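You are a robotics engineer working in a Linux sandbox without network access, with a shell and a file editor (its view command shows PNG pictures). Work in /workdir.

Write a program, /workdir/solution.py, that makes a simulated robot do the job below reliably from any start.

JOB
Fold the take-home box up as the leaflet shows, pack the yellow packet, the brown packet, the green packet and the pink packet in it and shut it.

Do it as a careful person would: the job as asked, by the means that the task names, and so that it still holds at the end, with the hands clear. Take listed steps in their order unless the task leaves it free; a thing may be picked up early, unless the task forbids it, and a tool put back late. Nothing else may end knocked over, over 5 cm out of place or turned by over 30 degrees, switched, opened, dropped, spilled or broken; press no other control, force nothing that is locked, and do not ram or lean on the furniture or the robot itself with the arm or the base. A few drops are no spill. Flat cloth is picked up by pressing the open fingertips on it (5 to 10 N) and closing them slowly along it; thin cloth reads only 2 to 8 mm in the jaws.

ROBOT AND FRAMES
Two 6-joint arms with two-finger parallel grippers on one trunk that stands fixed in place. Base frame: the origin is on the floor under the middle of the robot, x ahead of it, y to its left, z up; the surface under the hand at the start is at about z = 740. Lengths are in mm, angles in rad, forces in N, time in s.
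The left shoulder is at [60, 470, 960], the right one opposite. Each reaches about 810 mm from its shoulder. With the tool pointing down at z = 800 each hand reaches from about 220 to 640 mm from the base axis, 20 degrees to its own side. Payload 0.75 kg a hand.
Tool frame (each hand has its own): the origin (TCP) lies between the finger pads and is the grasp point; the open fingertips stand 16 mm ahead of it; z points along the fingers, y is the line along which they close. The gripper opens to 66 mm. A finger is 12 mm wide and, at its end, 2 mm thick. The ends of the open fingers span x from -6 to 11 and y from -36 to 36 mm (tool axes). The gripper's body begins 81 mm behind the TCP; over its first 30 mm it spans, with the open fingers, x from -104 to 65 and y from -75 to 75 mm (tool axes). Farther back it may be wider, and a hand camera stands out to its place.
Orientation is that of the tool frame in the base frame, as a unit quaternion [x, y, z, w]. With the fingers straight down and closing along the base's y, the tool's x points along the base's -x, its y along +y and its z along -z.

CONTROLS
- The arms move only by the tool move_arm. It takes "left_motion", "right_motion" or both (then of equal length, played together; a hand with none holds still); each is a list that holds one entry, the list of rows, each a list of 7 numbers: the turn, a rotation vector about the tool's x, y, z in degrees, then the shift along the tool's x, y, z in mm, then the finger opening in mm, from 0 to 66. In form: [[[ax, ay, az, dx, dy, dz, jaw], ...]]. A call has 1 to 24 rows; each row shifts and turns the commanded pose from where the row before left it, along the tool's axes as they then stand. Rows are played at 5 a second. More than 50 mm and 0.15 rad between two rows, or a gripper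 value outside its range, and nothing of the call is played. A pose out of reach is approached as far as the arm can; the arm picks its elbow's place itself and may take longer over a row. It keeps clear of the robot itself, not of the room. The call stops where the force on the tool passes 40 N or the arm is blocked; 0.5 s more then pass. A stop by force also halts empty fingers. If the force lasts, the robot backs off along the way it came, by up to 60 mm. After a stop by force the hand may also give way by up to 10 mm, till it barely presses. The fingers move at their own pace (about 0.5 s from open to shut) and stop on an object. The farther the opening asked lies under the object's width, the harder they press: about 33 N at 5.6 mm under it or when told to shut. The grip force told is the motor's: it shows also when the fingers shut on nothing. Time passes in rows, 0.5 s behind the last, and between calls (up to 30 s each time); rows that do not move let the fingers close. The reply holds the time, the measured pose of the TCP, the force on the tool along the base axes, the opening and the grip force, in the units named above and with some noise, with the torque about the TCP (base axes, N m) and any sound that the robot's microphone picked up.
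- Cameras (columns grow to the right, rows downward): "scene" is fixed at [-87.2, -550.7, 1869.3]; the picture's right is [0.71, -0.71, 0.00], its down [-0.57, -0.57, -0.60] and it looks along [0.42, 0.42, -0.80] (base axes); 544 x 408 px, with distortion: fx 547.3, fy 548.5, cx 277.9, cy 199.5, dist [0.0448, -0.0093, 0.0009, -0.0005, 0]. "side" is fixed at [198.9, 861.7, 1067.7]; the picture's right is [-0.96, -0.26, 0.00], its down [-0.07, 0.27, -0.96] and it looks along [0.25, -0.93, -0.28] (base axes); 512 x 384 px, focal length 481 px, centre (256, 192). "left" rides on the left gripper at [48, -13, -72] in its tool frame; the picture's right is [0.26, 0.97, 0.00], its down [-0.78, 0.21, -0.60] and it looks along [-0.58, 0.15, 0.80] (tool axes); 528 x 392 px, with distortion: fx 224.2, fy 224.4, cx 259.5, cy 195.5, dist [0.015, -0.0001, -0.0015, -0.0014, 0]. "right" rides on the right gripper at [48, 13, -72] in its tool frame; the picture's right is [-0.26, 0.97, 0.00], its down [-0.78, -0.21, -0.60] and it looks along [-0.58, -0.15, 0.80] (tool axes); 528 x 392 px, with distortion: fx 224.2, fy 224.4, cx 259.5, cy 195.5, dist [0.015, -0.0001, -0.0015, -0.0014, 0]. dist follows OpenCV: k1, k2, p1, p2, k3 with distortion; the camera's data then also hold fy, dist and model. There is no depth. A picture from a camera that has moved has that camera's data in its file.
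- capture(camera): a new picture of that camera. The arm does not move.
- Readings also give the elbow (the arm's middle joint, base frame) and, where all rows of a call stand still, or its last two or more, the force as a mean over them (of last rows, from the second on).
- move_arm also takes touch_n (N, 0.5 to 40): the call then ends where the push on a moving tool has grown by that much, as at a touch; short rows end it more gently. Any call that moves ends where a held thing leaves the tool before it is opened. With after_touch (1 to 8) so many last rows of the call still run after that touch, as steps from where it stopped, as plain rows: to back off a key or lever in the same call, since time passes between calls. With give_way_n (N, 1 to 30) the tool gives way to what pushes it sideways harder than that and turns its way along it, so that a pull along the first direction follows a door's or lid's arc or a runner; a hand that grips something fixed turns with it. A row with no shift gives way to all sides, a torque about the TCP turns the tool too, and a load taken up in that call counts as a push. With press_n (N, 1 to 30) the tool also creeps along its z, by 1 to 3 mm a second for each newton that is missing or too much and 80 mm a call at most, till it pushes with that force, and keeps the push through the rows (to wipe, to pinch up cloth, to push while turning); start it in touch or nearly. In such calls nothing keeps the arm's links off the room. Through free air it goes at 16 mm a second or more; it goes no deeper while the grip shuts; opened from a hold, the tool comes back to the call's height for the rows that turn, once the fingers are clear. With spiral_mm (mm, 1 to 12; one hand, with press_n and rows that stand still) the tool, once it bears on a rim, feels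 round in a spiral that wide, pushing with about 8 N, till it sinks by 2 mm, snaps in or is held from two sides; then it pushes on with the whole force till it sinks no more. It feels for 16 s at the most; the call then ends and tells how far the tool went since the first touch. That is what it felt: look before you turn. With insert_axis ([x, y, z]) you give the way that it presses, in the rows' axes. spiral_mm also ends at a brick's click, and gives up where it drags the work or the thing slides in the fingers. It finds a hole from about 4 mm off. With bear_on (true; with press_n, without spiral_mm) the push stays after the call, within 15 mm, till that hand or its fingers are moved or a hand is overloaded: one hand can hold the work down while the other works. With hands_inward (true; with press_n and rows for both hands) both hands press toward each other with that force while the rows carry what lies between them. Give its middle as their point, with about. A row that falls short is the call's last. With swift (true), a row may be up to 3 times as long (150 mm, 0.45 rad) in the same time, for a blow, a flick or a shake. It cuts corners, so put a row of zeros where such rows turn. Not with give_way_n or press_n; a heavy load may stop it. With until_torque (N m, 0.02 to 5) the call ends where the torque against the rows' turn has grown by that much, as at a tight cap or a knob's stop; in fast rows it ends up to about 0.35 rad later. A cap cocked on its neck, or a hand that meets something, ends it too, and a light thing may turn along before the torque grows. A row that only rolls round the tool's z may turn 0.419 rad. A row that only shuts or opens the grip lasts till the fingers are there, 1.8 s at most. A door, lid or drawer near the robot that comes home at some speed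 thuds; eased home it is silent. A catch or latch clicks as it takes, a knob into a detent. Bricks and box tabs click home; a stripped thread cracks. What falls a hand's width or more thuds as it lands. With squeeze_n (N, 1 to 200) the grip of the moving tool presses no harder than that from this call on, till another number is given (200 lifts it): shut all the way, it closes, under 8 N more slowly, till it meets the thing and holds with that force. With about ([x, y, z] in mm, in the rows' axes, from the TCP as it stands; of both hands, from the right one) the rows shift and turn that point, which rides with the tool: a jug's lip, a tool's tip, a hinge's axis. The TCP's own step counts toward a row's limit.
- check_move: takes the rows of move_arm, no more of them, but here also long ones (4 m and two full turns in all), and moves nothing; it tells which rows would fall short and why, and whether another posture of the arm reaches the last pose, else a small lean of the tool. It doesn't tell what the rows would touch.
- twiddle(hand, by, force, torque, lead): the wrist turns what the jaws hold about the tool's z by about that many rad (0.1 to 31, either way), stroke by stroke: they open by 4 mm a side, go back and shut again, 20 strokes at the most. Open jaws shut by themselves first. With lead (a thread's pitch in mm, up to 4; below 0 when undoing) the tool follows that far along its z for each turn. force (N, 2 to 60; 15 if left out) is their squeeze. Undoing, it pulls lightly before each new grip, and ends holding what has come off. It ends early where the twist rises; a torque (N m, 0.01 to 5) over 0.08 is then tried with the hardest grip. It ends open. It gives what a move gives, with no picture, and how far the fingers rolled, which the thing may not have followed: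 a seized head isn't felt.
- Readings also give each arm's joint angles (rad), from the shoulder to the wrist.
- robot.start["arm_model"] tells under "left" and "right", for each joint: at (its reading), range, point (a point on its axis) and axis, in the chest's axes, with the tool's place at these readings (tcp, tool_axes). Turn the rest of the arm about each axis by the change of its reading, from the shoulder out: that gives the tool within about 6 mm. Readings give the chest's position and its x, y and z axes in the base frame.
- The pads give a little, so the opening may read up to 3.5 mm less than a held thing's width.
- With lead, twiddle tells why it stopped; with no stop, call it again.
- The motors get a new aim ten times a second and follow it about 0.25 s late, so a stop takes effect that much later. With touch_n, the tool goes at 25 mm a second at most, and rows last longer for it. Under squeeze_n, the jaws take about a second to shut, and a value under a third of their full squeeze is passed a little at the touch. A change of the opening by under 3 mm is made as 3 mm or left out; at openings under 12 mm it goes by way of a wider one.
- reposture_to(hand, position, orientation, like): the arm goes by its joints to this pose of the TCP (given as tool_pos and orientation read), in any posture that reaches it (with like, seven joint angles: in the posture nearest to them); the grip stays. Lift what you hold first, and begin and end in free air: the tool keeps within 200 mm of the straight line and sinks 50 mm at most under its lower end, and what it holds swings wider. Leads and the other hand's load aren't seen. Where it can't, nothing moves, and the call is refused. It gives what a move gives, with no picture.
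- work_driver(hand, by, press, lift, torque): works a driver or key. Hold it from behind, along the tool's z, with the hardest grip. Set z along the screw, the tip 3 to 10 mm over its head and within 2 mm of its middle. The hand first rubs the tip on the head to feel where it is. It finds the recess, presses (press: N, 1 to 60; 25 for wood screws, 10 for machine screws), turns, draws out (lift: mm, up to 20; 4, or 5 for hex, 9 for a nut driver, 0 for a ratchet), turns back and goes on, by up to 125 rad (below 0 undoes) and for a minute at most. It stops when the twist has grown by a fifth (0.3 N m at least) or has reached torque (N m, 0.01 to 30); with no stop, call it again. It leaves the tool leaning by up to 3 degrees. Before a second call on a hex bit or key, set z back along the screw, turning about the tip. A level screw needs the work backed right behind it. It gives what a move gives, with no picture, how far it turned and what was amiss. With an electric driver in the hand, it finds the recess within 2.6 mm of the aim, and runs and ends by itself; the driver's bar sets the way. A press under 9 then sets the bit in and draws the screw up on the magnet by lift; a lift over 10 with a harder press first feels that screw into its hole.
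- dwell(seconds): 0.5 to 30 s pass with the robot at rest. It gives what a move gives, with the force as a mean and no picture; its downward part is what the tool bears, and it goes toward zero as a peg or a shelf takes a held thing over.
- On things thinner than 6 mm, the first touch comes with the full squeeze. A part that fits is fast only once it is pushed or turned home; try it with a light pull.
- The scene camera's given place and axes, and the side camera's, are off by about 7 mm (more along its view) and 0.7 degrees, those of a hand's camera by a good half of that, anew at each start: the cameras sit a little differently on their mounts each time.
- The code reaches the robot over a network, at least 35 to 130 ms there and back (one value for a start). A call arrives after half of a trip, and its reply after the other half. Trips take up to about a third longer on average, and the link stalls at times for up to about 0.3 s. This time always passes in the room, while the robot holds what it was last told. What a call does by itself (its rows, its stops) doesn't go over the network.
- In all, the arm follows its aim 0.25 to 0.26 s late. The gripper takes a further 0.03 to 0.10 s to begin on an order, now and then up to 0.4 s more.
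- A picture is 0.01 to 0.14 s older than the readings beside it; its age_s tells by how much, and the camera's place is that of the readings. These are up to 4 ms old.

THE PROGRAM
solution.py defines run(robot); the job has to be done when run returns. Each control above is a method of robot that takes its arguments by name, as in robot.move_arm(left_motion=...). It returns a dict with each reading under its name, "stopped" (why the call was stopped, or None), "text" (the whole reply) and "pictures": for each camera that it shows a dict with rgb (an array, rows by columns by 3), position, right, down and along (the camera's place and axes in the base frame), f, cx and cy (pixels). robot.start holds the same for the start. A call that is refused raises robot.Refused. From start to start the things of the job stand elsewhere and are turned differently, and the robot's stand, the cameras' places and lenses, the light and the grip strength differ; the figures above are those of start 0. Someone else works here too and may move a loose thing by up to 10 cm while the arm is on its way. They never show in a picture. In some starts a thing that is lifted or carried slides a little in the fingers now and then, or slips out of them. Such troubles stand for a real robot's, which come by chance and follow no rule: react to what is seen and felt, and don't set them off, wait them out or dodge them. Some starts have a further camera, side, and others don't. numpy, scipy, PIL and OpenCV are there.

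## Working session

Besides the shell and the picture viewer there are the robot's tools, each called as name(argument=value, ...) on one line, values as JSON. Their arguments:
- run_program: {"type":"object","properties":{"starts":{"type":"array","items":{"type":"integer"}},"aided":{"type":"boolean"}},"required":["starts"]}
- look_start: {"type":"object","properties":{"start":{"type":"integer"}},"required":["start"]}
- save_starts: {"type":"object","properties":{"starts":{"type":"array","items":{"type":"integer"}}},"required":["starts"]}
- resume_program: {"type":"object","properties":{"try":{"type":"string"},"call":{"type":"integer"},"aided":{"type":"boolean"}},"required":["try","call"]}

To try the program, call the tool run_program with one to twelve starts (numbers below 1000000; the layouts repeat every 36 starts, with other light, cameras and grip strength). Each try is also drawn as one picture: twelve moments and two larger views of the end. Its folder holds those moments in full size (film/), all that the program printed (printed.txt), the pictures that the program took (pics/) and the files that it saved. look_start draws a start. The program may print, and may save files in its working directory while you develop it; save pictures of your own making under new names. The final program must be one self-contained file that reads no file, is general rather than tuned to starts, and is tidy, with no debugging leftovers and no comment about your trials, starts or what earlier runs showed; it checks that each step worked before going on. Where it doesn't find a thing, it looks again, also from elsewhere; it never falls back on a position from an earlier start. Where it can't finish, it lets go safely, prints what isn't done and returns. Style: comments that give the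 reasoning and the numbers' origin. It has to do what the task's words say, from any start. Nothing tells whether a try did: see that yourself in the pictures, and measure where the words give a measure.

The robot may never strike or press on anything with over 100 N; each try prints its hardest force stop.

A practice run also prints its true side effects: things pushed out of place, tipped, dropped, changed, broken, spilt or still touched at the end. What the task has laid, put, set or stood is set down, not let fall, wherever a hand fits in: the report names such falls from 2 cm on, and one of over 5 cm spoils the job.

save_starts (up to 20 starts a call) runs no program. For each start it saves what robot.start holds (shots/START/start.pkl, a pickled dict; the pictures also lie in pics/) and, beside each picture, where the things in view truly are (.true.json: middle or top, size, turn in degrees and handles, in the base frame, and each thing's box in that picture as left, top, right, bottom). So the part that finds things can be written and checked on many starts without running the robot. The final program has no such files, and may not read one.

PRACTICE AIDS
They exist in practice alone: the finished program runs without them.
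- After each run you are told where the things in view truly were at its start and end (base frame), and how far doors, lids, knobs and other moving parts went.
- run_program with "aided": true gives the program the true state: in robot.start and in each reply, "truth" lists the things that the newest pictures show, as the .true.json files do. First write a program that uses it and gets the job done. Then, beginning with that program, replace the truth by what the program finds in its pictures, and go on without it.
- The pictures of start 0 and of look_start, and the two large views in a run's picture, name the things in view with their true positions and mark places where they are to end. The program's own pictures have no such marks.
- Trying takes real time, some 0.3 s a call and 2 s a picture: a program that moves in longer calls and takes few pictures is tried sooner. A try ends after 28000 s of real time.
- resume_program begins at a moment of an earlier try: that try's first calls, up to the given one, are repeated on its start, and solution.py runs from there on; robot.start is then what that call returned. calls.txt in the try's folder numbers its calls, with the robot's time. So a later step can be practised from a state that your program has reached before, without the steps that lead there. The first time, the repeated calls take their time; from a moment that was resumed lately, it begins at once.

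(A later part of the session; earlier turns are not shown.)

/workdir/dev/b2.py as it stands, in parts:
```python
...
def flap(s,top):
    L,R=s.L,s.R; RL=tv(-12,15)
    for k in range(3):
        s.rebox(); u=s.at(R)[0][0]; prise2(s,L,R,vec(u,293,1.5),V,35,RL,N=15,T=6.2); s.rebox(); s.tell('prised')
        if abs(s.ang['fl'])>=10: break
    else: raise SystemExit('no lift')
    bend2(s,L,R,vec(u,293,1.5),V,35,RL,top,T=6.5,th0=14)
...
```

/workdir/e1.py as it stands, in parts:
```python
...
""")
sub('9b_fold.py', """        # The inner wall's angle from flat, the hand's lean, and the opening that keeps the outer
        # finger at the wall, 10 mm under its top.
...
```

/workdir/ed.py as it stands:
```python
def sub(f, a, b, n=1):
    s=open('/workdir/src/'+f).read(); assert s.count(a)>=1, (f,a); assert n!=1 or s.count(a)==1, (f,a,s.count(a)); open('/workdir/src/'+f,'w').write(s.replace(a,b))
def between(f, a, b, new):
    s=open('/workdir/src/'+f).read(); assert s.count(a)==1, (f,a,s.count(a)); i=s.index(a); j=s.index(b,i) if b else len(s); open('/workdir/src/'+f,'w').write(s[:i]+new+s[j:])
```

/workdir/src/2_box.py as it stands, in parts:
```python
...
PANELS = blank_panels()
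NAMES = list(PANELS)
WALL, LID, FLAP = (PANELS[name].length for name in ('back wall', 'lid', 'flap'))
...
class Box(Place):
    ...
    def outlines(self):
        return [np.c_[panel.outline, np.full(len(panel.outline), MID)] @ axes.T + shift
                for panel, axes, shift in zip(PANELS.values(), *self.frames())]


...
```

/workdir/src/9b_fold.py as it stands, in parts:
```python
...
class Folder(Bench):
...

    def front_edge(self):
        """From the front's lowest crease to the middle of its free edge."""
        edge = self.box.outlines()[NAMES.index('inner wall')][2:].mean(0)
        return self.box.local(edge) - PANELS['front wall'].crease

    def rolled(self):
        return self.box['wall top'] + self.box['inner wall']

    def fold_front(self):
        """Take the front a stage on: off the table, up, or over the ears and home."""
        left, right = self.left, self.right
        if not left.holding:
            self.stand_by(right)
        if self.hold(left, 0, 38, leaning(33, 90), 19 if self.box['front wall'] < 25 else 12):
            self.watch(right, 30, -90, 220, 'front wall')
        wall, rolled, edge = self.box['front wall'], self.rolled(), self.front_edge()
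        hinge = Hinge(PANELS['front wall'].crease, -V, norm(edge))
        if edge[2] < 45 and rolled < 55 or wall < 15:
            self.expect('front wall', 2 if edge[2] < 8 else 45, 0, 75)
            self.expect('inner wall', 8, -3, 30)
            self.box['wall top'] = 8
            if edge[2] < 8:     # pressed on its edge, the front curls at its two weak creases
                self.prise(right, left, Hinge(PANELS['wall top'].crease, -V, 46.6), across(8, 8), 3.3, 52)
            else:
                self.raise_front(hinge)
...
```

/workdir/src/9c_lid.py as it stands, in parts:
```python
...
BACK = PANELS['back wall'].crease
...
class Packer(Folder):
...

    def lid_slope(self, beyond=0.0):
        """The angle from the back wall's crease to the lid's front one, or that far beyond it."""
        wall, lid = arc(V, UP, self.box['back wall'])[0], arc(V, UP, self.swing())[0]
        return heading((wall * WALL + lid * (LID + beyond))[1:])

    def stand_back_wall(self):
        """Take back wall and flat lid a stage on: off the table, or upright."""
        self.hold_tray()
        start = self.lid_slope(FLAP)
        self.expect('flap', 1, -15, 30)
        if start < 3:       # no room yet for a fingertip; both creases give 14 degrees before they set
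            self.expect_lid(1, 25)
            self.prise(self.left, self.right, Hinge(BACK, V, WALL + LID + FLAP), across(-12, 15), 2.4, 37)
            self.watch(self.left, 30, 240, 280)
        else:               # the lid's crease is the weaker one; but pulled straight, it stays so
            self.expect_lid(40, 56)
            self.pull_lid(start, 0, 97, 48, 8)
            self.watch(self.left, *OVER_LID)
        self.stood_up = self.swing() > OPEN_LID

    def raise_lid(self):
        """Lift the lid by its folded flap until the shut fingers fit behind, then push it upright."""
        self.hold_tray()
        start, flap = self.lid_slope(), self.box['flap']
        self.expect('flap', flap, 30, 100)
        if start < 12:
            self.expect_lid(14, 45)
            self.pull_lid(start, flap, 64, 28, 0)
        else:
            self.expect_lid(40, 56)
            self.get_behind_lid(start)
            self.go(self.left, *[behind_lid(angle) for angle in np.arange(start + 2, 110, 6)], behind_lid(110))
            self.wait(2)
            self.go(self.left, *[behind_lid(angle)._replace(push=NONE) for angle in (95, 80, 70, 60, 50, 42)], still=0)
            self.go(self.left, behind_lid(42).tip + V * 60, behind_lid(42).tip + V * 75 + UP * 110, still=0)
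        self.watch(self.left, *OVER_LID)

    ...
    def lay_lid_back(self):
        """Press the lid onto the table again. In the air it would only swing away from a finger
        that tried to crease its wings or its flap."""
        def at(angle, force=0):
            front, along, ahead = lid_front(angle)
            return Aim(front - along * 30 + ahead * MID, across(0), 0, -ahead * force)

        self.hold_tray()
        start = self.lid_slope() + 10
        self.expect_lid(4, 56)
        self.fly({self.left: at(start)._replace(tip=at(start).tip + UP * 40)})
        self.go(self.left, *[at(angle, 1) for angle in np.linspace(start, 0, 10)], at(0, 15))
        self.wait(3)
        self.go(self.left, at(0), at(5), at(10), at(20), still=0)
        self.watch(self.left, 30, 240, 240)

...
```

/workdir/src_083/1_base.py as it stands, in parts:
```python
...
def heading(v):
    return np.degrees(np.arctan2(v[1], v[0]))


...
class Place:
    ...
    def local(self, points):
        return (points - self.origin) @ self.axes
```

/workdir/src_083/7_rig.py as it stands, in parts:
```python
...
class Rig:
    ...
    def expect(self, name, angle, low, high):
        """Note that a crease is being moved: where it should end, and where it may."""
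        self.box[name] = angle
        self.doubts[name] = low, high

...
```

```bash
cd /workdir && python3 lg.py 092_start134 324 352 | grep -v PACKET | cut -c1-200; python3 lg.py 092_start134 | sed -n 5,60p
```

```text
324 t574 prise:1755 R[-1 24 4]d[-1 -1 -2]F[0 -2 22]w0 T[387 -75 1]  
325 t578 prise:1760 L[4 252 141]d[0 -5 0]F[1 2 -1]w64 T[387 -76 1] bw=14 l=23 fl=2 
326 t579 prise:1769    
327 t582 prise:1771    
328 t584 prise:1772 L[2 282 64]d[-3 -8 2]F[0 -1 2]w64 T[387 -76 0] l=5 
329 t585 prise:1773 L[3 305 47]d[-1 -1 -2]F[1 -1 2]w64   
330 t586 hover:1392 L[5 306 73]d[0 0 -2]F[-1 0 -3]w64 R[-1 22 4]d[-1 -2 -2]F[3 3 21]w0   
331 t590 hover:1394 L[2 306 172]d[2 2 -1]F[3 -2 -1]w64   
  LOOK 333 q=0.69 [387.7 -74.7 0.4] err[0.7 1.3 0.1] fl=14(1)*
STEP call 333 t590 stand the back wall up 
334 t596 pull_lid:2147 L[-4 318 77]d[-4 -2 0]F[1 0 1]w61 T[387 -76 1]  
335 t598 pull_lid:2148 L[-2 317 28]d[-2 0 1]F[-2 1 2]w61 T[387 -76 0]  
336 t601 pull_lid:2149 L[-2 267 120]d[-2 0 -8]F[3 -5 -4]w2 T[386 -76 1] bw=18 l=19 fl=7 
337 t604 pull_lid:2152  T[387 -76 0] nbe=89 fbe=89 bw=88 l=12 fl=-11 
338 t608 pull_lid:2154  T[387 -77 0]  
339 t611 pull_lid:2155 L[0 233 163]d[0 0 -1]F[2 -2 -1]w2 R[-1 22 4]d[-1 -3 -2]F[-2 0 21]w0 T[386 -77 0] nbe=86 fbe=86 bw=43 l=6 
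340 t612 pull_lid:2157 L[-1 235 162]d[-1 1 -3]F[1 0 2]w40  bw=39 
341 t614 pull_lid:2158 L[-16 265 198]d[1 0 -2]F[3 -3 -1]w40   
342 t618 hover:1394    
  LOOK 344 q=0.63 [387.0 -75.1 0.2] err[1.0 1.9 -0.1] bw=43(39) fl=2(-0)
STEP call 344 t618 lay the lid back 
345 t626 lay_lid_back:2176 L[-1 187 187]d[-1 -1 1]F[-4 4 0]w0   
346 t630 lay_lid_back:2177 L[-2 265 3]d[-2 2 0]F[1 -1 20]w0   
347 t633 lay_lid_back:2178    
348 t635 lay_lid_back:2179 L[-1 250 61]d[-1 -1 -2]F[0 0 -2]w0  bw=3 l=3 
349 t636 hover:1392 L[-2 252 73]d[-2 0 -2]F[0 1 -2]w0   
350 t640 hover:1394 L[-1 293 133]d[-1 -1 -2]F[4 -2 -1]w66   
  LOOK 352 q=0.65 [386.9 -77.0 0.3] err[0.9 0.0 0.0] bw=3
STEP call 352 t640 fold the far wing up 
  LOOK 344 q=0.63 [387.0 -75.1 0.2] err[1.0 1.9 -0.1] bw=43(39) fl=2(-0)
STEP call 344 t618 lay the lid back 
  LOOK 352 q=0.65 [386.9 -77.0 0.3] err[0.9 0.0 0.0] bw=3
STEP call 352 t640 fold the far wing up 
  LOOK 358 q=0.67 [387.3 -77.4 0.5] err[0.3 -1.4 0.2] b=5
  LOOK 371 q=0.62 [386.8 -77.6 0.6] err[0.8 -0.6 -0.0] fwg=16(25)*
  LOOK 374 q=0.61 [386.6 -78.1 0.5] err[0.6 -1.1 -0.1] fwg=16(25)*
  LOOK 377 q=0.73 [386.8 -77.9 0.5] err[0.8 -0.9 -0.0] fwg=23
STEP call 377 t676 fold the far wing up 
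  LOOK 389 q=0.68 [386.7 -77.8 0.7] err[0.7 -0.8 0.0] fwg=90(93)
STEP call 389 t696 fold the near wing up 
  LOOK 403 q=0.70 [386.5 -77.8 0.3] err[0.5 0.2 -0.0] nwg=37(40)
STEP call 403 t719 fold the near wing up 
  LOOK 415 q=0.69 [386.4 -77.8 0.3] err[0.4 0.2 -0.1] nwg=89
STEP call 415 t740 fold the flap up 
  LOOK 428 q=0.69 [386.3 -77.0 0.2] err[0.3 1.0 -0.1] fl=36
STEP call 428 t764 fold the flap up 
  LOOK 441 q=0.70 [386.4 -77.0 0.2] err[0.4 1.0 -0.1] fl=54
STEP call 441 t788 raise the lid 
  LOOK 449 q=0.68 [385.4 -79.0 0.2] err[0.4 1.0 -0.1] l=4
  LOOK 460 q=0.67 [384.7 -81.7 0.6] err[0.7 -1.7 -0.3] bw=13
STEP call 460 t825 raise the lid 
  LOOK 469 q=0.65 [384.9 -81.0 0.7] err[0.9 -0.0 -0.3] bw=42
STEP call 469 t846 look into the tray 
  LOOK 474 q=0.61 [384.9 -80.2 0.8] err[0.9 0.8 -0.0] 
STEP call 474 t854 pack the yellow packet 
  LOOK 486 q=0.59 [384.8 -79.4 0.7] err[0.8 1.6 -0.3] nbe=87
  SLIP 489 Grasp(lean=20, skew=0, tilt=0, offset=0, opening=54)
STEP call 491 t878 look into the tray 
  LOOK 495 q=0.62 [389.2 -81.5 1.8] err[0.2 0.5 -0.1] 
STEP call 495 t880 pack the brown packet 
  LOOK 508 q=0.65 [389.1 -81.1 1.7] err[0.1 0.9 -0.2] fl=50
  SLIP 511 Grasp(lean=10, skew=0, tilt=0, offset=0, opening=54)
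STEP call 513 t913 look into the tray 
  LOOK 518 q=0.64 [389.3 -81.5 1.8] err[0.3 0.5 0.0] 
STEP call 518 t920 pack the green packet 
  LOOK 530 q=0.67 [388.9 -81.2 1.8] err[-0.1 0.8 -0.1] 
  SLIP 533 Grasp(lean=10, skew=0, tilt=0, offset=0, opening=54)
STEP call 535 t947 look into the tray 
  LOOK 540 q=0.65 [389.3 -81.2 1.8] err[0.3 0.8 0.1] 
STEP call 540 t954 pack the pink packet 
  LOOK 552 q=0.62 [388.6 -81.3 1.8] err[-0.4 0.7 -0.1] fbe=86
  SLIP 555 Grasp(lean=10, skew=0, tilt=0, offset=0, opening=54)
STEP call 557 t977 look into the tray 
  LOOK 561 q=0.63 [389.4 -81.3 1.8] err[0.4 0.7 0.1] 
STEP call 561 t979 shut the lid 
STEP call 586 t1024 see whether the lid is shut 
  LOOK 592 q=0.58 [389.0 -81.1 1.6] err[0.0 0.9 -0.0] bw=88 l=93 fl=55(84)*
STEP call 592 t1033 None 
>> The box is folded, packed and shut.
>> calls 596 t1041 steps 42 last: None | T[389 -82 2] ns=90 nfe=90 nbe=89 fs=90 ffe=90 fbe=89 fw=89 wt=82 iw=97 bw=87 l=95 nwg=89 fwg=92 fl=84
```

```bash
cd /workdir && grep -h "LOOK.*fwg=16" runs/083_*/log.txt | wc -l; grep -h "LOOK.*fwg=[123][0-9]\b" runs/083_*/log.txt | sed 's/.*fwg/fwg/' | tr '\n' ' '; cat > e.py <<'EOF'
from ed import sub, between
between('9c_lid.py', '    def lid_slope(self', '    def stand_back_wall', '''    def slope_to(self, name):
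        """The angle from the back wall's crease up to the front of the lid or of its flap."""
        return heading((self.edge_of(name) - BACK)[1:])

''')
sub('9c_lid.py', '''        start = self.lid_slope(FLAP)
        self.expect('flap', 1, -15, 30)
''', '''        start = self.slope_to('flap')
''')
sub('9c_lid.py', "start, flap = self.lid_slope(), self.box['flap']", "start, flap = self.slope_to('lid'), self.box['flap']")
sub('9c_lid.py', "start = self.lid_slope() + 10", "start = self.slope_to('lid') + 10")
between('9b_fold.py', '    def front_edge(self):', '    def rolled(self):', '''    def edge_of(self, name):
        """The middle of a panel's edge, opposite its crease."""
        return self.box.local(self.box.outlines()[NAMES.index(name)][2:].mean(0))

''')
sub('9b_fold.py', '''        wall, rolled, edge = self.box['front wall'], self.rolled(), self.front_edge()
''', '''        wall, rolled = self.box['front wall'], self.rolled()
        edge = self.edge_of('inner wall') - PANELS['front wall'].crease
''')
EOF
python3 e.py; python3 chk.py; grep -n front_edge src/*; python3 t17.py 092_start134:371 092_start134:377
```

```text
15
fwg=16(23)  fwg=16(23)  fwg=16(23)  fwg=21?  fwg=21(16)  fwg=25  fwg=16(24)*  fwg=16(24)*  fwg=23  fwg=16(27)*  fwg=16(27)*  fwg=21(27)  fwg=25(8)*  fwg=16(22)  fwg=16(22)  fwg=19(22)  fwg=19?  fwg=19(22)  fwg=16(25)*  fwg=17(25)*  fwg=16(23)*  fwg=16(23)*  fwg=20(23)  fwg=16(24)*  fwg=21(24)  fwg=19(26)*  fwg=16(26)*  fwg=16(26)*  fwg=23(26)  unknown set()
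unused {'run'}
unused attrs set()
unknown self. set()
lines 2437 longer than 120: 7
092_start134:371 b=5 ns=90 nfe=90? nbe=83(86) fs=90 ffe=90? fbe=81(84) fw=90? wt=84? iw=95(98) fwg=16(25)* fl=1 {'far wing': (0, 40)}
092_start134:377 b=5 ns=90 nfe=90? nbe=84 fs=90 ffe=90? fbe=81(84) fw=90? wt=84? iw=95(98) fwg=23 fl=1 {'far wing': (0, 40)}
```

View /workdir/v/m.png

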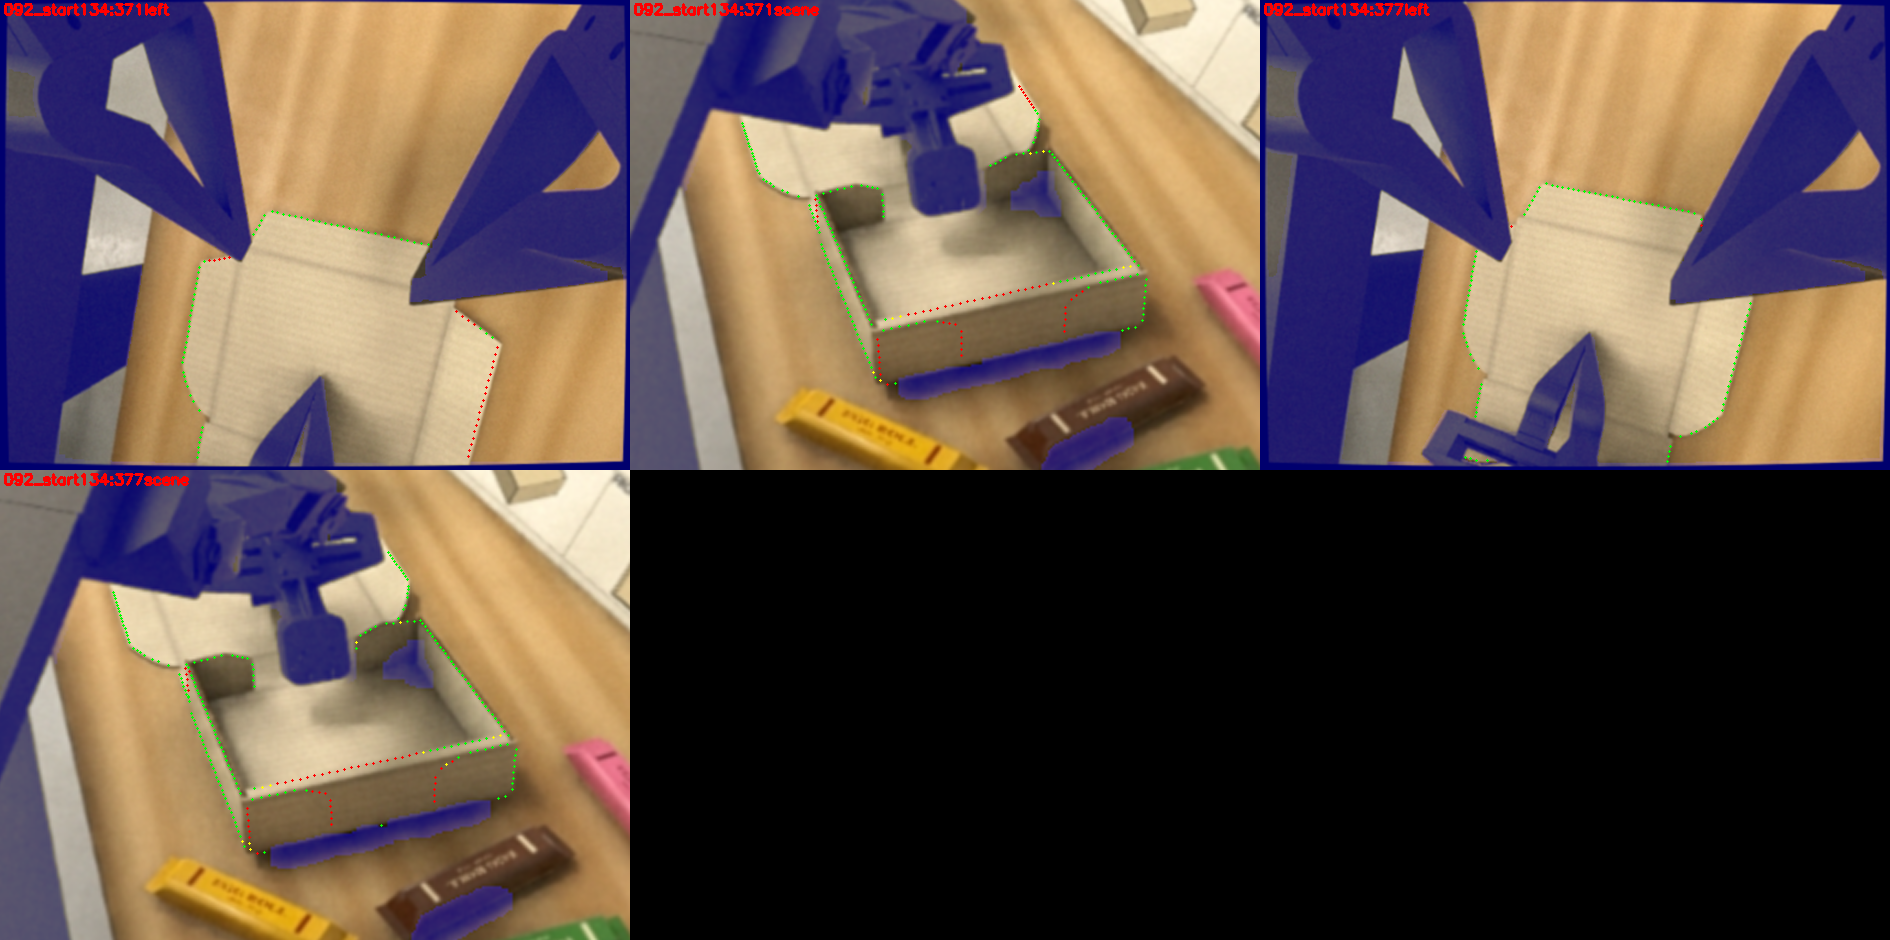

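```bash
cd /workdir && cat b.sh && python3 chk.py; wc -l src/*
```

```text
#!/bin/bash
# dev build: sh b.sh "OVERRIDE=True,STOP='pack'"     clean build: sh b.sh clean
cd /workdir
if [ "$1" = clean ]; then cat src/*.py > solution.py; else { cat src/*.py; echo; echo "CFGTEXT = '''CFG.update(dict($1))''' "; cat dev/hook.py; } > solution.py; fi
python3 -m py_compile solution.py && echo built
unknown set()
unused {'run'}
unused attrs set()
unknown self. set()
lines 2437 longer than 120: 7
    96 src/1_base.py
   147 src/2_box.py
   182 src/3_arm.py
   303 src/4_see.py
   121 src/5_cal.py
   156 src/6_things.py
   168 src/7_rig.py
   179 src/8_plan.py
   332 src/9a_table.py
   361 src/9b_fold.py
   392 src/9c_lid.py
  2437 total
```

```bash
cd /workdir && cat src/9c_lid.py
```

```text
# ----------------------------------------------------------------------- the lid and the packing

BACK = PANELS['back wall'].crease
RIM = WALL + CARD                     # the height of the shut box
PACKING_U = (57, 19, -19, -57)        # four 30 mm packets side by side, with room for the fingertips
OPEN_LID = 35                       # let go from upright, lid and wall come to rest at about 47
OVER_LID = 35, 140, 400               # a view of the open lid's face, 50 mm clear of it at its highest


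def lid_front(swing):
    """With back wall and lid swung by this much in all (the wall goes first): the middle of the
    lid's front crease, the way along the lid to it, and the way that it moves."""
    along, ahead = arc(V, UP, swing)
    return BACK + arc(V, UP, min(swing, 90))[0] * WALL + along * LID, along, ahead


def behind_lid(swing, lap=35):
    """The left hand's shut fingers behind the lid, reaching `lap` mm past its front crease."""
    (front, _, ahead), axes = lid_front(swing), leaning(42, 90)
    along, normal = arc(V, UP, max(62, swing))
    tip = front - ahead * MID - along * lap - normal * TIP_HALF * abs(axes[:, 0] @ normal)
    return Aim(tip, axes, 0, ahead * (1.4 if swing < 90 else 2))


def astride(gape, flap, lean, force=0.0):
    """The right hand over the lid's front crease, one finger on the lid and one on the flap."""
    front, _, down = lid_front(180 - gape)
    along, inward = arc(V, UP, 180 - gape + flap)
    low, closing = front + along * 22 - inward * MID, arc(V, UP, lean)[0]
    jaw = (front - down * MID - low) @ down / (closing @ down)
    return Aim(low + closing * jaw / 2, across(lean), jaw, inward * force + down * 1.5)


class Packer(Folder):
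    def __init__(self, robot):
        super().__init__(robot)
        self.stood_up = False       # whether the back wall has been folded upright
        self.counted = False        # whether the tray has been looked into since a packet was moved
        self.shut = False           # None after an attempt, until it has been looked at

    def hold_tray(self):
        self.rise(self.left, 110)
        if self.box['base']:        # ease the tipped tray down
            self.go(self.right, Aim(self.tip(self.right)), self.tip(self.right) + UP * 16, step=4, still=0)
        if self.hold(self.right, 0, 20, leaning(35, -90), 20):
            self.watch(self.left, 30, 240, 240)

    def slope_to(self, name):
        """The angle from the back wall's crease up to the front of the lid or of its flap."""
        return heading((self.edge_of(name) - BACK)[1:])

    def stand_back_wall(self):
        """Take back wall and flat lid a stage on: off the table, or upright."""
        self.hold_tray()
        start = self.slope_to('flap')
        if start < 3:       # no room yet for a fingertip; both creases give 14 degrees before they set
            self.expect_lid(1, 25)
            self.prise(self.left, self.right, Hinge(BACK, V, WALL + LID + FLAP), across(-12, 15), 2.4, 37)
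            self.watch(self.left, 30, 240, 280)
        else:               # the lid's crease is the weaker one; but pulled straight, it stays so
            self.expect_lid(40, 56)
            self.pull_lid(start, 0, 97, 48, 8)
            self.watch(self.left, *OVER_LID)
        self.stood_up = self.swing() > OPEN_LID

    def raise_lid(self):
        """Lift the lid by its folded flap until the shut fingers fit behind, then push it upright."""
        self.hold_tray()
        start, flap = self.slope_to('lid'), self.box['flap']
        self.expect('flap', flap, 30, 100)
        if start < 12:
            self.expect_lid(14, 45)
            self.pull_lid(start, flap, 64, 28, 0)
        else:
            self.expect_lid(40, 56)
            self.get_behind_lid(start)
            self.go(self.left, *[behind_lid(angle) for angle in np.arange(start + 2, 110, 6)], behind_lid(110))
            self.wait(2)
            self.go(self.left, *[behind_lid(angle)._replace(push=NONE) for angle in (95, 80, 70, 60, 50, 42)], still=0)
            self.go(self.left, behind_lid(42).tip + V * 60, behind_lid(42).tip + V * 75 + UP * 110, still=0)
        self.watch(self.left, *OVER_LID)

    def pull_lid(self, start, flap, top, rest, pull):
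        """Lift the flap on one finger until the jaws are in line with it; then pinch it, swing the
        lid up to `top` with a pull along it, and let it down to where it will rest."""
        left, right = self.left, self.right

        def at(angle, jaw=0, pull=0):
            along, ahead = arc(V, UP, angle)
            # Flatter, the hand would touch the table; steeper, it is out of the wrist's reach.
            lean = np.clip(angle + flap - 90, -45, 8 if flap else -2)
            axes, (up, inner) = across(lean, 20), arc(V, UP, 90 + lean)
            edge = BACK + along * (WALL + LID) + arc(V, UP, min(angle + flap, 98))[0] * FLAP
            tip = edge - up * min(22, (edge[2] - 7) / up[2]) - inner * MID * (jaw > 0)
            return Aim(tip - finger(axes, V, jaw), axes, jaw, ahead * 1.3 * (angle > start) + along * pull)

        first, level = at(start, 60), max(36, start + 10)
        self.fly({left: first._replace(tip=first.tip + V * 28 + UP * 50)})
        self.go(left, first.tip + V * 25, step=20, learn=True)
        self.go(left, first, *[at(start + (level - start) * t, 60 - 52 * t * t, 3 * t - 3) for t in (0.15, 0.5, 0.8, 1)],
                at(level), still=3)
        if left.width > 0.5:
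            self.play({left: self.path(left, at(level, 0, pull / 2), *[at(angle, 0, pull) for angle in np.linspace(level, top, 9)]),
                       right: self.braced(right, -V * 0.3 * pull, 2)})
            self.wait(3)
            self.play({left: self.path(left, *[at(angle) for angle in np.linspace(top, rest, 7)]),
                       right: self.braced(right, NONE)}, still=0)
        self.grip(left, 40)
        self.go(left, self.box.local(left.aim.tip - left.aim.axes[:, 2] * 50), still=0)

    def get_behind_lid(self, swing):
        aim = behind_lid(swing)
        high = max(aim.tip[2] + 70, self.tip(self.left)[2] - 40)
        self.fly({self.left: Aim(vec(0, aim.tip[1] + 75, high), aim.axes, 0)})
        self.go(self.left, aim.tip + V * 55 + UP * 5, aim.tip + V * 10 - UP * 6, step=30, learn=True)

    def lay_lid_back(self):
        """Press the lid onto the table again. In the air it would only swing away from a finger
        that tried to crease its wings or its flap."""
        def at(angle, force=0):
            front, along, ahead = lid_front(angle)
            return Aim(front - along * 30 + ahead * MID, across(0), 0, -ahead * force)

        self.hold_tray()
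        start = self.slope_to('lid') + 10
        self.expect_lid(4, 56)
        self.fly({self.left: at(start)._replace(tip=at(start).tip + UP * 40)})
        self.go(self.left, *[at(angle, 1) for angle in np.linspace(start, 0, 10)], at(0, 15))
        self.wait(3)
        self.go(self.left, at(0), at(5), at(10), at(20), still=0)
        self.watch(self.left, 30, 240, 240)

    def slot(self, colour):
        return vec(*self.box.world(vec(PACKING_U[COLOURS.index(colour)], 5, 0))[:2], self.box.pose[2] + 90)

    def pack(self, colour):
        """Lay a packet in its slot or, if it lies too far off or too awkwardly, handier first."""
        self.counted = False
        if colour not in self.packets:
            self.seek_packet(colour)
        around = [rectangle(self.box, -125, 125, -115, 300)]
        if not any(self.lay_in(arm, colour) or self.park(arm, [colour], around, lambda pose: True)
                   for arm in (self.right, self.left)):
            raise Trouble(f'the {colour} packet lies out of reach')

    def lay_in(self, arm, colour):
        """Take a packet straight to its slot. False if this arm has no way to."""
        def choose(pose):
            obstacles = self.obstacles(colour)
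            for grasp, take in ways_to_take(arm, pose, obstacles, plain=True):
                put = way_to_put(arm, grasp, take, self.slot(colour), obstacles, CARD)
                if put:
                    return grasp, take, put
            return None

        put = self.pick(arm, colour, choose)
        if not put:
            return False
        inside = Aim(self.box.local(put.tip), self.box.axes.T @ put.axes)
        for _ in range(3):  # the box may be moved while the packet is on its way
            self.bring(put)
            self.look()
            put, before = self.to_room(inside, put), put
            if norm(put.tip - before.tip) + 60 * norm(put.axes - before.axes) < 10:
                break
        self.set_down(put)
        if arm is self.left:        # its camera mount may have nudged the lid back
            self.expect('back wall', self.box['back wall'], 0, 52)
        return True

    def inside(self, pose):
        return (abs(self.box.local(packet_points(pose))[:, :2]) < [97, 100]).all()

    def in_tray(self, expected=()):
        """The poses of the packets in the tray, seen from high enough for all of it to show
        between the fingers; and from other places too, while one that is expected is missing."""
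        seen = {}
        self.hover(self.left, *OVER_LID)
        for lean, v, distance in ((25, 15, 300), (8, 0, 340), (40, 25, 300)):
            self.watch(self.right, lean, v, distance)
            views = [view for view in self.views if view.camera == 'right']
            for colour in COLOURS:
                pose, share = find_packet(colour, views, self.box.pose, self.box)
                if share > 0.4 and self.inside(pose):
                    seen.setdefault(colour, pose)
            if all(colour in seen for colour in expected):
                break
        return seen

    def count_packed(self):
        """A packet that has fallen across the slots of later ones has to be laid anew."""
        seen = self.in_tray([c for c in COLOURS if c not in self.packets or self.inside(self.packets[c])])
        wanted = [self.slot(colour) for colour in COLOURS if colour not in seen]
        self.packed = [colour for colour, pose in seen.items()
                       if not wanted or Plan([packet_points(pose)]).room(wanted, 45).min() > -12]
        self.packets = {colour: pose for colour, pose in {**self.packets, **seen}.items()
                        if colour not in self.packed}
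        self.counted = True

    def shut_lid(self):
        """The left hand swings the lid over; the right one tucks the flap in behind the front
        wall and presses the lid home. One hand always keeps the light box from sliding away."""
        left, right = self.left, self.right
        swing, flap = self.swing(), self.box['flap']
        grip = vec(91.5, -40, 35)
        self.rise(right, 95)
        self.fly({right: Aim(grip + UP * 60, leaning(42, -90), 24)})
        self.go(right, grip, step=20, learn=True)
        self.grip(right, 0)
        if right.width < 0.5:
            raise Trouble("the far side isn't between the fingers")
        self.go(right, Aim(grip, push=-UP * 10))
        right.holding, held_at = True, right.pose()[0]
        self.shut = None
        self.expect('back wall', 88, 30, 100)
        self.expect('lid', 92, 0, 105)
        self.get_behind_lid(swing)
        # Towards the end the fingers slide back on the lid, to leave its front to the other hand.
        self.go(left, *[behind_lid(angle, np.interp(angle, [120, 125, 144], [35, 48, 78]))
                        for angle in np.r_[np.arange(swing + 8, 121, 10), 125, 131, 138, 144] if angle > swing])
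        right.holding = False
        self.box.pose[:2] += (right.pose()[0] - held_at)[:2]      # the hands now hide the box
        self.go(right, Aim(grip, jaw=14))
        self.go(right, grip + vec(0, -20, 22), grip + vec(0, -105, 55), still=0)
        self.go(left, behind_lid(150, 84), behind_lid(155, 88))
        start = astride(24, flap, 12)
        self.fly({right: start._replace(tip=start.tip - start.axes[:, 2] * 50 - V * 20, push=NONE)})
        self.go(right, start.tip - start.axes[:, 2] * 15, learn=True)
        self.go(right, start, astride(20, flap, 15), step=8)
        # The left fingertips go down behind the back wall as a stop.
        self.go(left, self.box.local(left.aim.tip) + vec(0, 20, 25), Aim(vec(0, 110, 80), leaning(14, 90), 40), still=0)
        self.go(left, vec(0, 99, 12), step=20, learn=True)
        self.go(left, vec(0, 95, 1), Aim(vec(0, 95, 0), push=-UP * 20), step=5)
        left.holding = True
        self.play({right: self.path(right, *[astride(20 - 3 * t, flap + (100 - flap) * t, 15 + 18 * t, 7.5 * t)
                                            for t in np.arange(1, 7) / 6]),
                   left: self.braced(left, -V * 6, 6)}, still=2)
        for gape in (15, 13, 11, 9):
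            self.go(right, astride(gape, 100, 35, 7.5))
        # The flap would spring out again if the lid rose at all. So the hand rolls off the flap
        # about the finger that is on the lid, and that finger presses the lid home.
        end = astride(9, 100, 35)
        v, z = (end.tip + finger(end.axes, V, end.jaw))[1:]

        def on_lid(height, lean, force):
            return Aim(vec(0, v, height) - finger(across(lean), V, end.jaw), across(lean), end.jaw, -UP * force)

        self.play({right: self.path(right, *[on_lid(z - (35 - lean) / 6, lean, 2) for lean in (30, 25, 19, 13, 7, 1)]),
                   left: self.braced(left, NONE, 3)}, still=0)
        self.go(right, on_lid(RIM, -10, 2), on_lid(RIM - 5, -10, 7), step=6)     # till the flap is on the base
        self.wait(3)        # for the creases to set
        self.rise(right, 100)

    def inspect_lid(self):
        """A shut lid's edges lie on the tray's, which show in any case. So it is the packets
        that tell whether it is open."""
        self.expect('back wall', 88, 80, 95)
        self.expect('lid', 92, 65, 100)
        if len(self.in_tray()) > 1:
            self.expect('back wall', 53, 30, 75)
            self.expect('lid', 50, 0, 70)
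            self.expect('flap', 50, 15, 80)
            self.stand_by(self.right)
            self.watch(self.left, *OVER_LID, 'lid')
        self.shut = self.swing() > 175


# ------------------------------------------------------------------------------------- the job

class Job(Packer):
    def __init__(self, robot):
        super().__init__(robot)
        self.tries = Counter()
        self.finely_calibrated = False
        self.lid_folded = False     # whether its wings and flap have been

    def lies_at(self, goal, flap, slack=1):
        """Whether the box is near enough to a place and a near flap, if still flat, fit to prise."""
        snags = self.box[flap] < 10 and self.snags(self.box.pose, flap)
        return (abs(self.box.pose - goal) < vec(9, 14, 5) * slack).all() and not snags

    def next_step(self):
        """The first thing that the latest look shows to be undone: its name and how to do it."""
        box = self.box
        if self.table is None:
            return 'find the things', self.survey
        if not box.locked:
            first = box['near side'] < 45
            goal = self.fitting(SIDE_PLACE, 'near side') if first else TRAY_PLACE
            fetched = [halfway(box.pose, goal)] * bool(box.pose[1] > FETCH_BEYOND)
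            shapes = work_space(box.pose, *fetched, goal, TRAY_PLACE)

            # Once the folding has begun, only a real upset is set right.
            def in_the_way(pose):
                return Plan(shapes).room(pose)[0] < -15 * self.finely_calibrated

            movers = sorted((c for c in self.packets if in_the_way(self.packets[c])), key=lambda c: self.packets[c][1])
            if movers:
                return f'move the {movers[0]} packet aside', lambda: self.clear_away(movers, shapes, in_the_way)
            begun = box['near side' if first else 'far side'] > 10
            if not self.lies_at(goal, 'near side', 1 + begun):
                return f'slide the {"blank" if first else "box"} into reach', lambda: self.drag(goal)
            if not self.finely_calibrated:
                return 'calibrate the arms', self.get_set
            if box['front wall'] < 5:
                for name in ('near side', 'far side'):
                    if not FLAPS[name].low <= box[name] <= FLAPS[name].high and box[name.replace('side', 'back ear')] < 60:
                        return f'fold the {name} up', lambda: self.raise_flap(name)
                for name in ('far back ear', 'near back ear', 'far front ear', 'near front ear'):
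                    if box[name] < 76:
                        return f'fold the {name} in', lambda: self.fold_ear(name)
            return 'fold the front wall', self.fold_front
        unfolded = [name for name in ('far wing', 'near wing', 'flap')
                    if not FLAPS[name].low <= box[name] <= FLAPS[name].high]
        self.lid_folded |= not unfolded
        if not self.lid_folded:
            goal = self.fitting(LID_PLACE, 'near wing')
            if not self.lies_at(goal, 'near wing'):
                return 'slide the tray into reach', lambda: self.shift(goal)
            if not self.stood_up:
                return 'stand the back wall up', self.stand_back_wall
            if self.swing() > 20:
                return 'lay the lid back', self.lay_lid_back
            return f'fold the {unfolded[0]} up', lambda: self.raise_flap(unfolded[0])
        if self.swing() < OPEN_LID:
            return 'raise the lid', self.raise_lid
        if self.shut is False and not self.lies_at(LID_PLACE, 'near wing', 3):
            return 'slide the tray back into reach', lambda: self.shift(LID_PLACE)
        if not self.counted:
            return 'look into the tray', self.count_packed
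        for colour in COLOURS:
            if colour not in self.packed:
                return f'pack the {colour} packet', lambda: self.pack(colour)
        if self.shut is None:
            return 'see whether the lid is shut', self.inspect_lid
        if not self.shut:
            return 'shut the lid', self.shut_lid
        return None

    def get_set(self):
        self.fine_calibration()
        self.finely_calibrated = True

    def withdraw(self):
        """Let go of everything, putting a packet back first, and take the hands out of the way."""
        for _ in range(3):
            try:
                if self.has_packet():
                    self.bring(self.taken)
                    self.set_down(self.taken)
                self.carrying = None
                # A hand that pins the box goes last, so that the other one doesn't drag it along.
                worker, holder = sorted((self.left, self.right), key=lambda arm: arm.holding)
                if holder.holding:
                    self.play({holder: [holder.aim._replace(push=-UP * 10)]})
                for arm in (worker, holder):
                    arm.holding = False
                    slack = arm.aim._replace(push=NONE, jaw=max(arm.jaw, arm.width + 10 * (arm.width > 1)))
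                    self.play({arm: [slack]}, still=2, squeeze_n=200)
                    if arm.aim.tip[2] < TABLE + 200:
                        self.play({arm: arm.line(slack, slack._replace(tip=slack.tip - slack.axes[:, 2] * 50), 25)})
                        self.rise(arm, 110)
                self.stand_by(self.left, self.right)
                return
            except Trouble as trouble:
                print('While withdrawing:', trouble)

    def work(self):
        while step := self.next_step():
            name, action = step
            self.tries[name] += 1
            if self.tries[name] > 8 + 12 * (action == self.count_packed):
                raise GiveUp(f'could not {name}')
            try:
                action()
            except Trouble as trouble:
                print(f'Trouble when trying to {name}: {trouble}')
                self.withdraw()
                if self.table:
                    self.look()


def run(robot):
    job = Job(robot)
    try:
        job.work()
        print('The box is folded, packed and shut.')
    except (GiveUp, Trouble, robot.Refused) as reason:
        print(f'Not done: {reason}.')
    job.withdraw()
```

```bash
cd /workdir && sh b.sh "MAX=8" && cp -r src src_092
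```

```text
built
```

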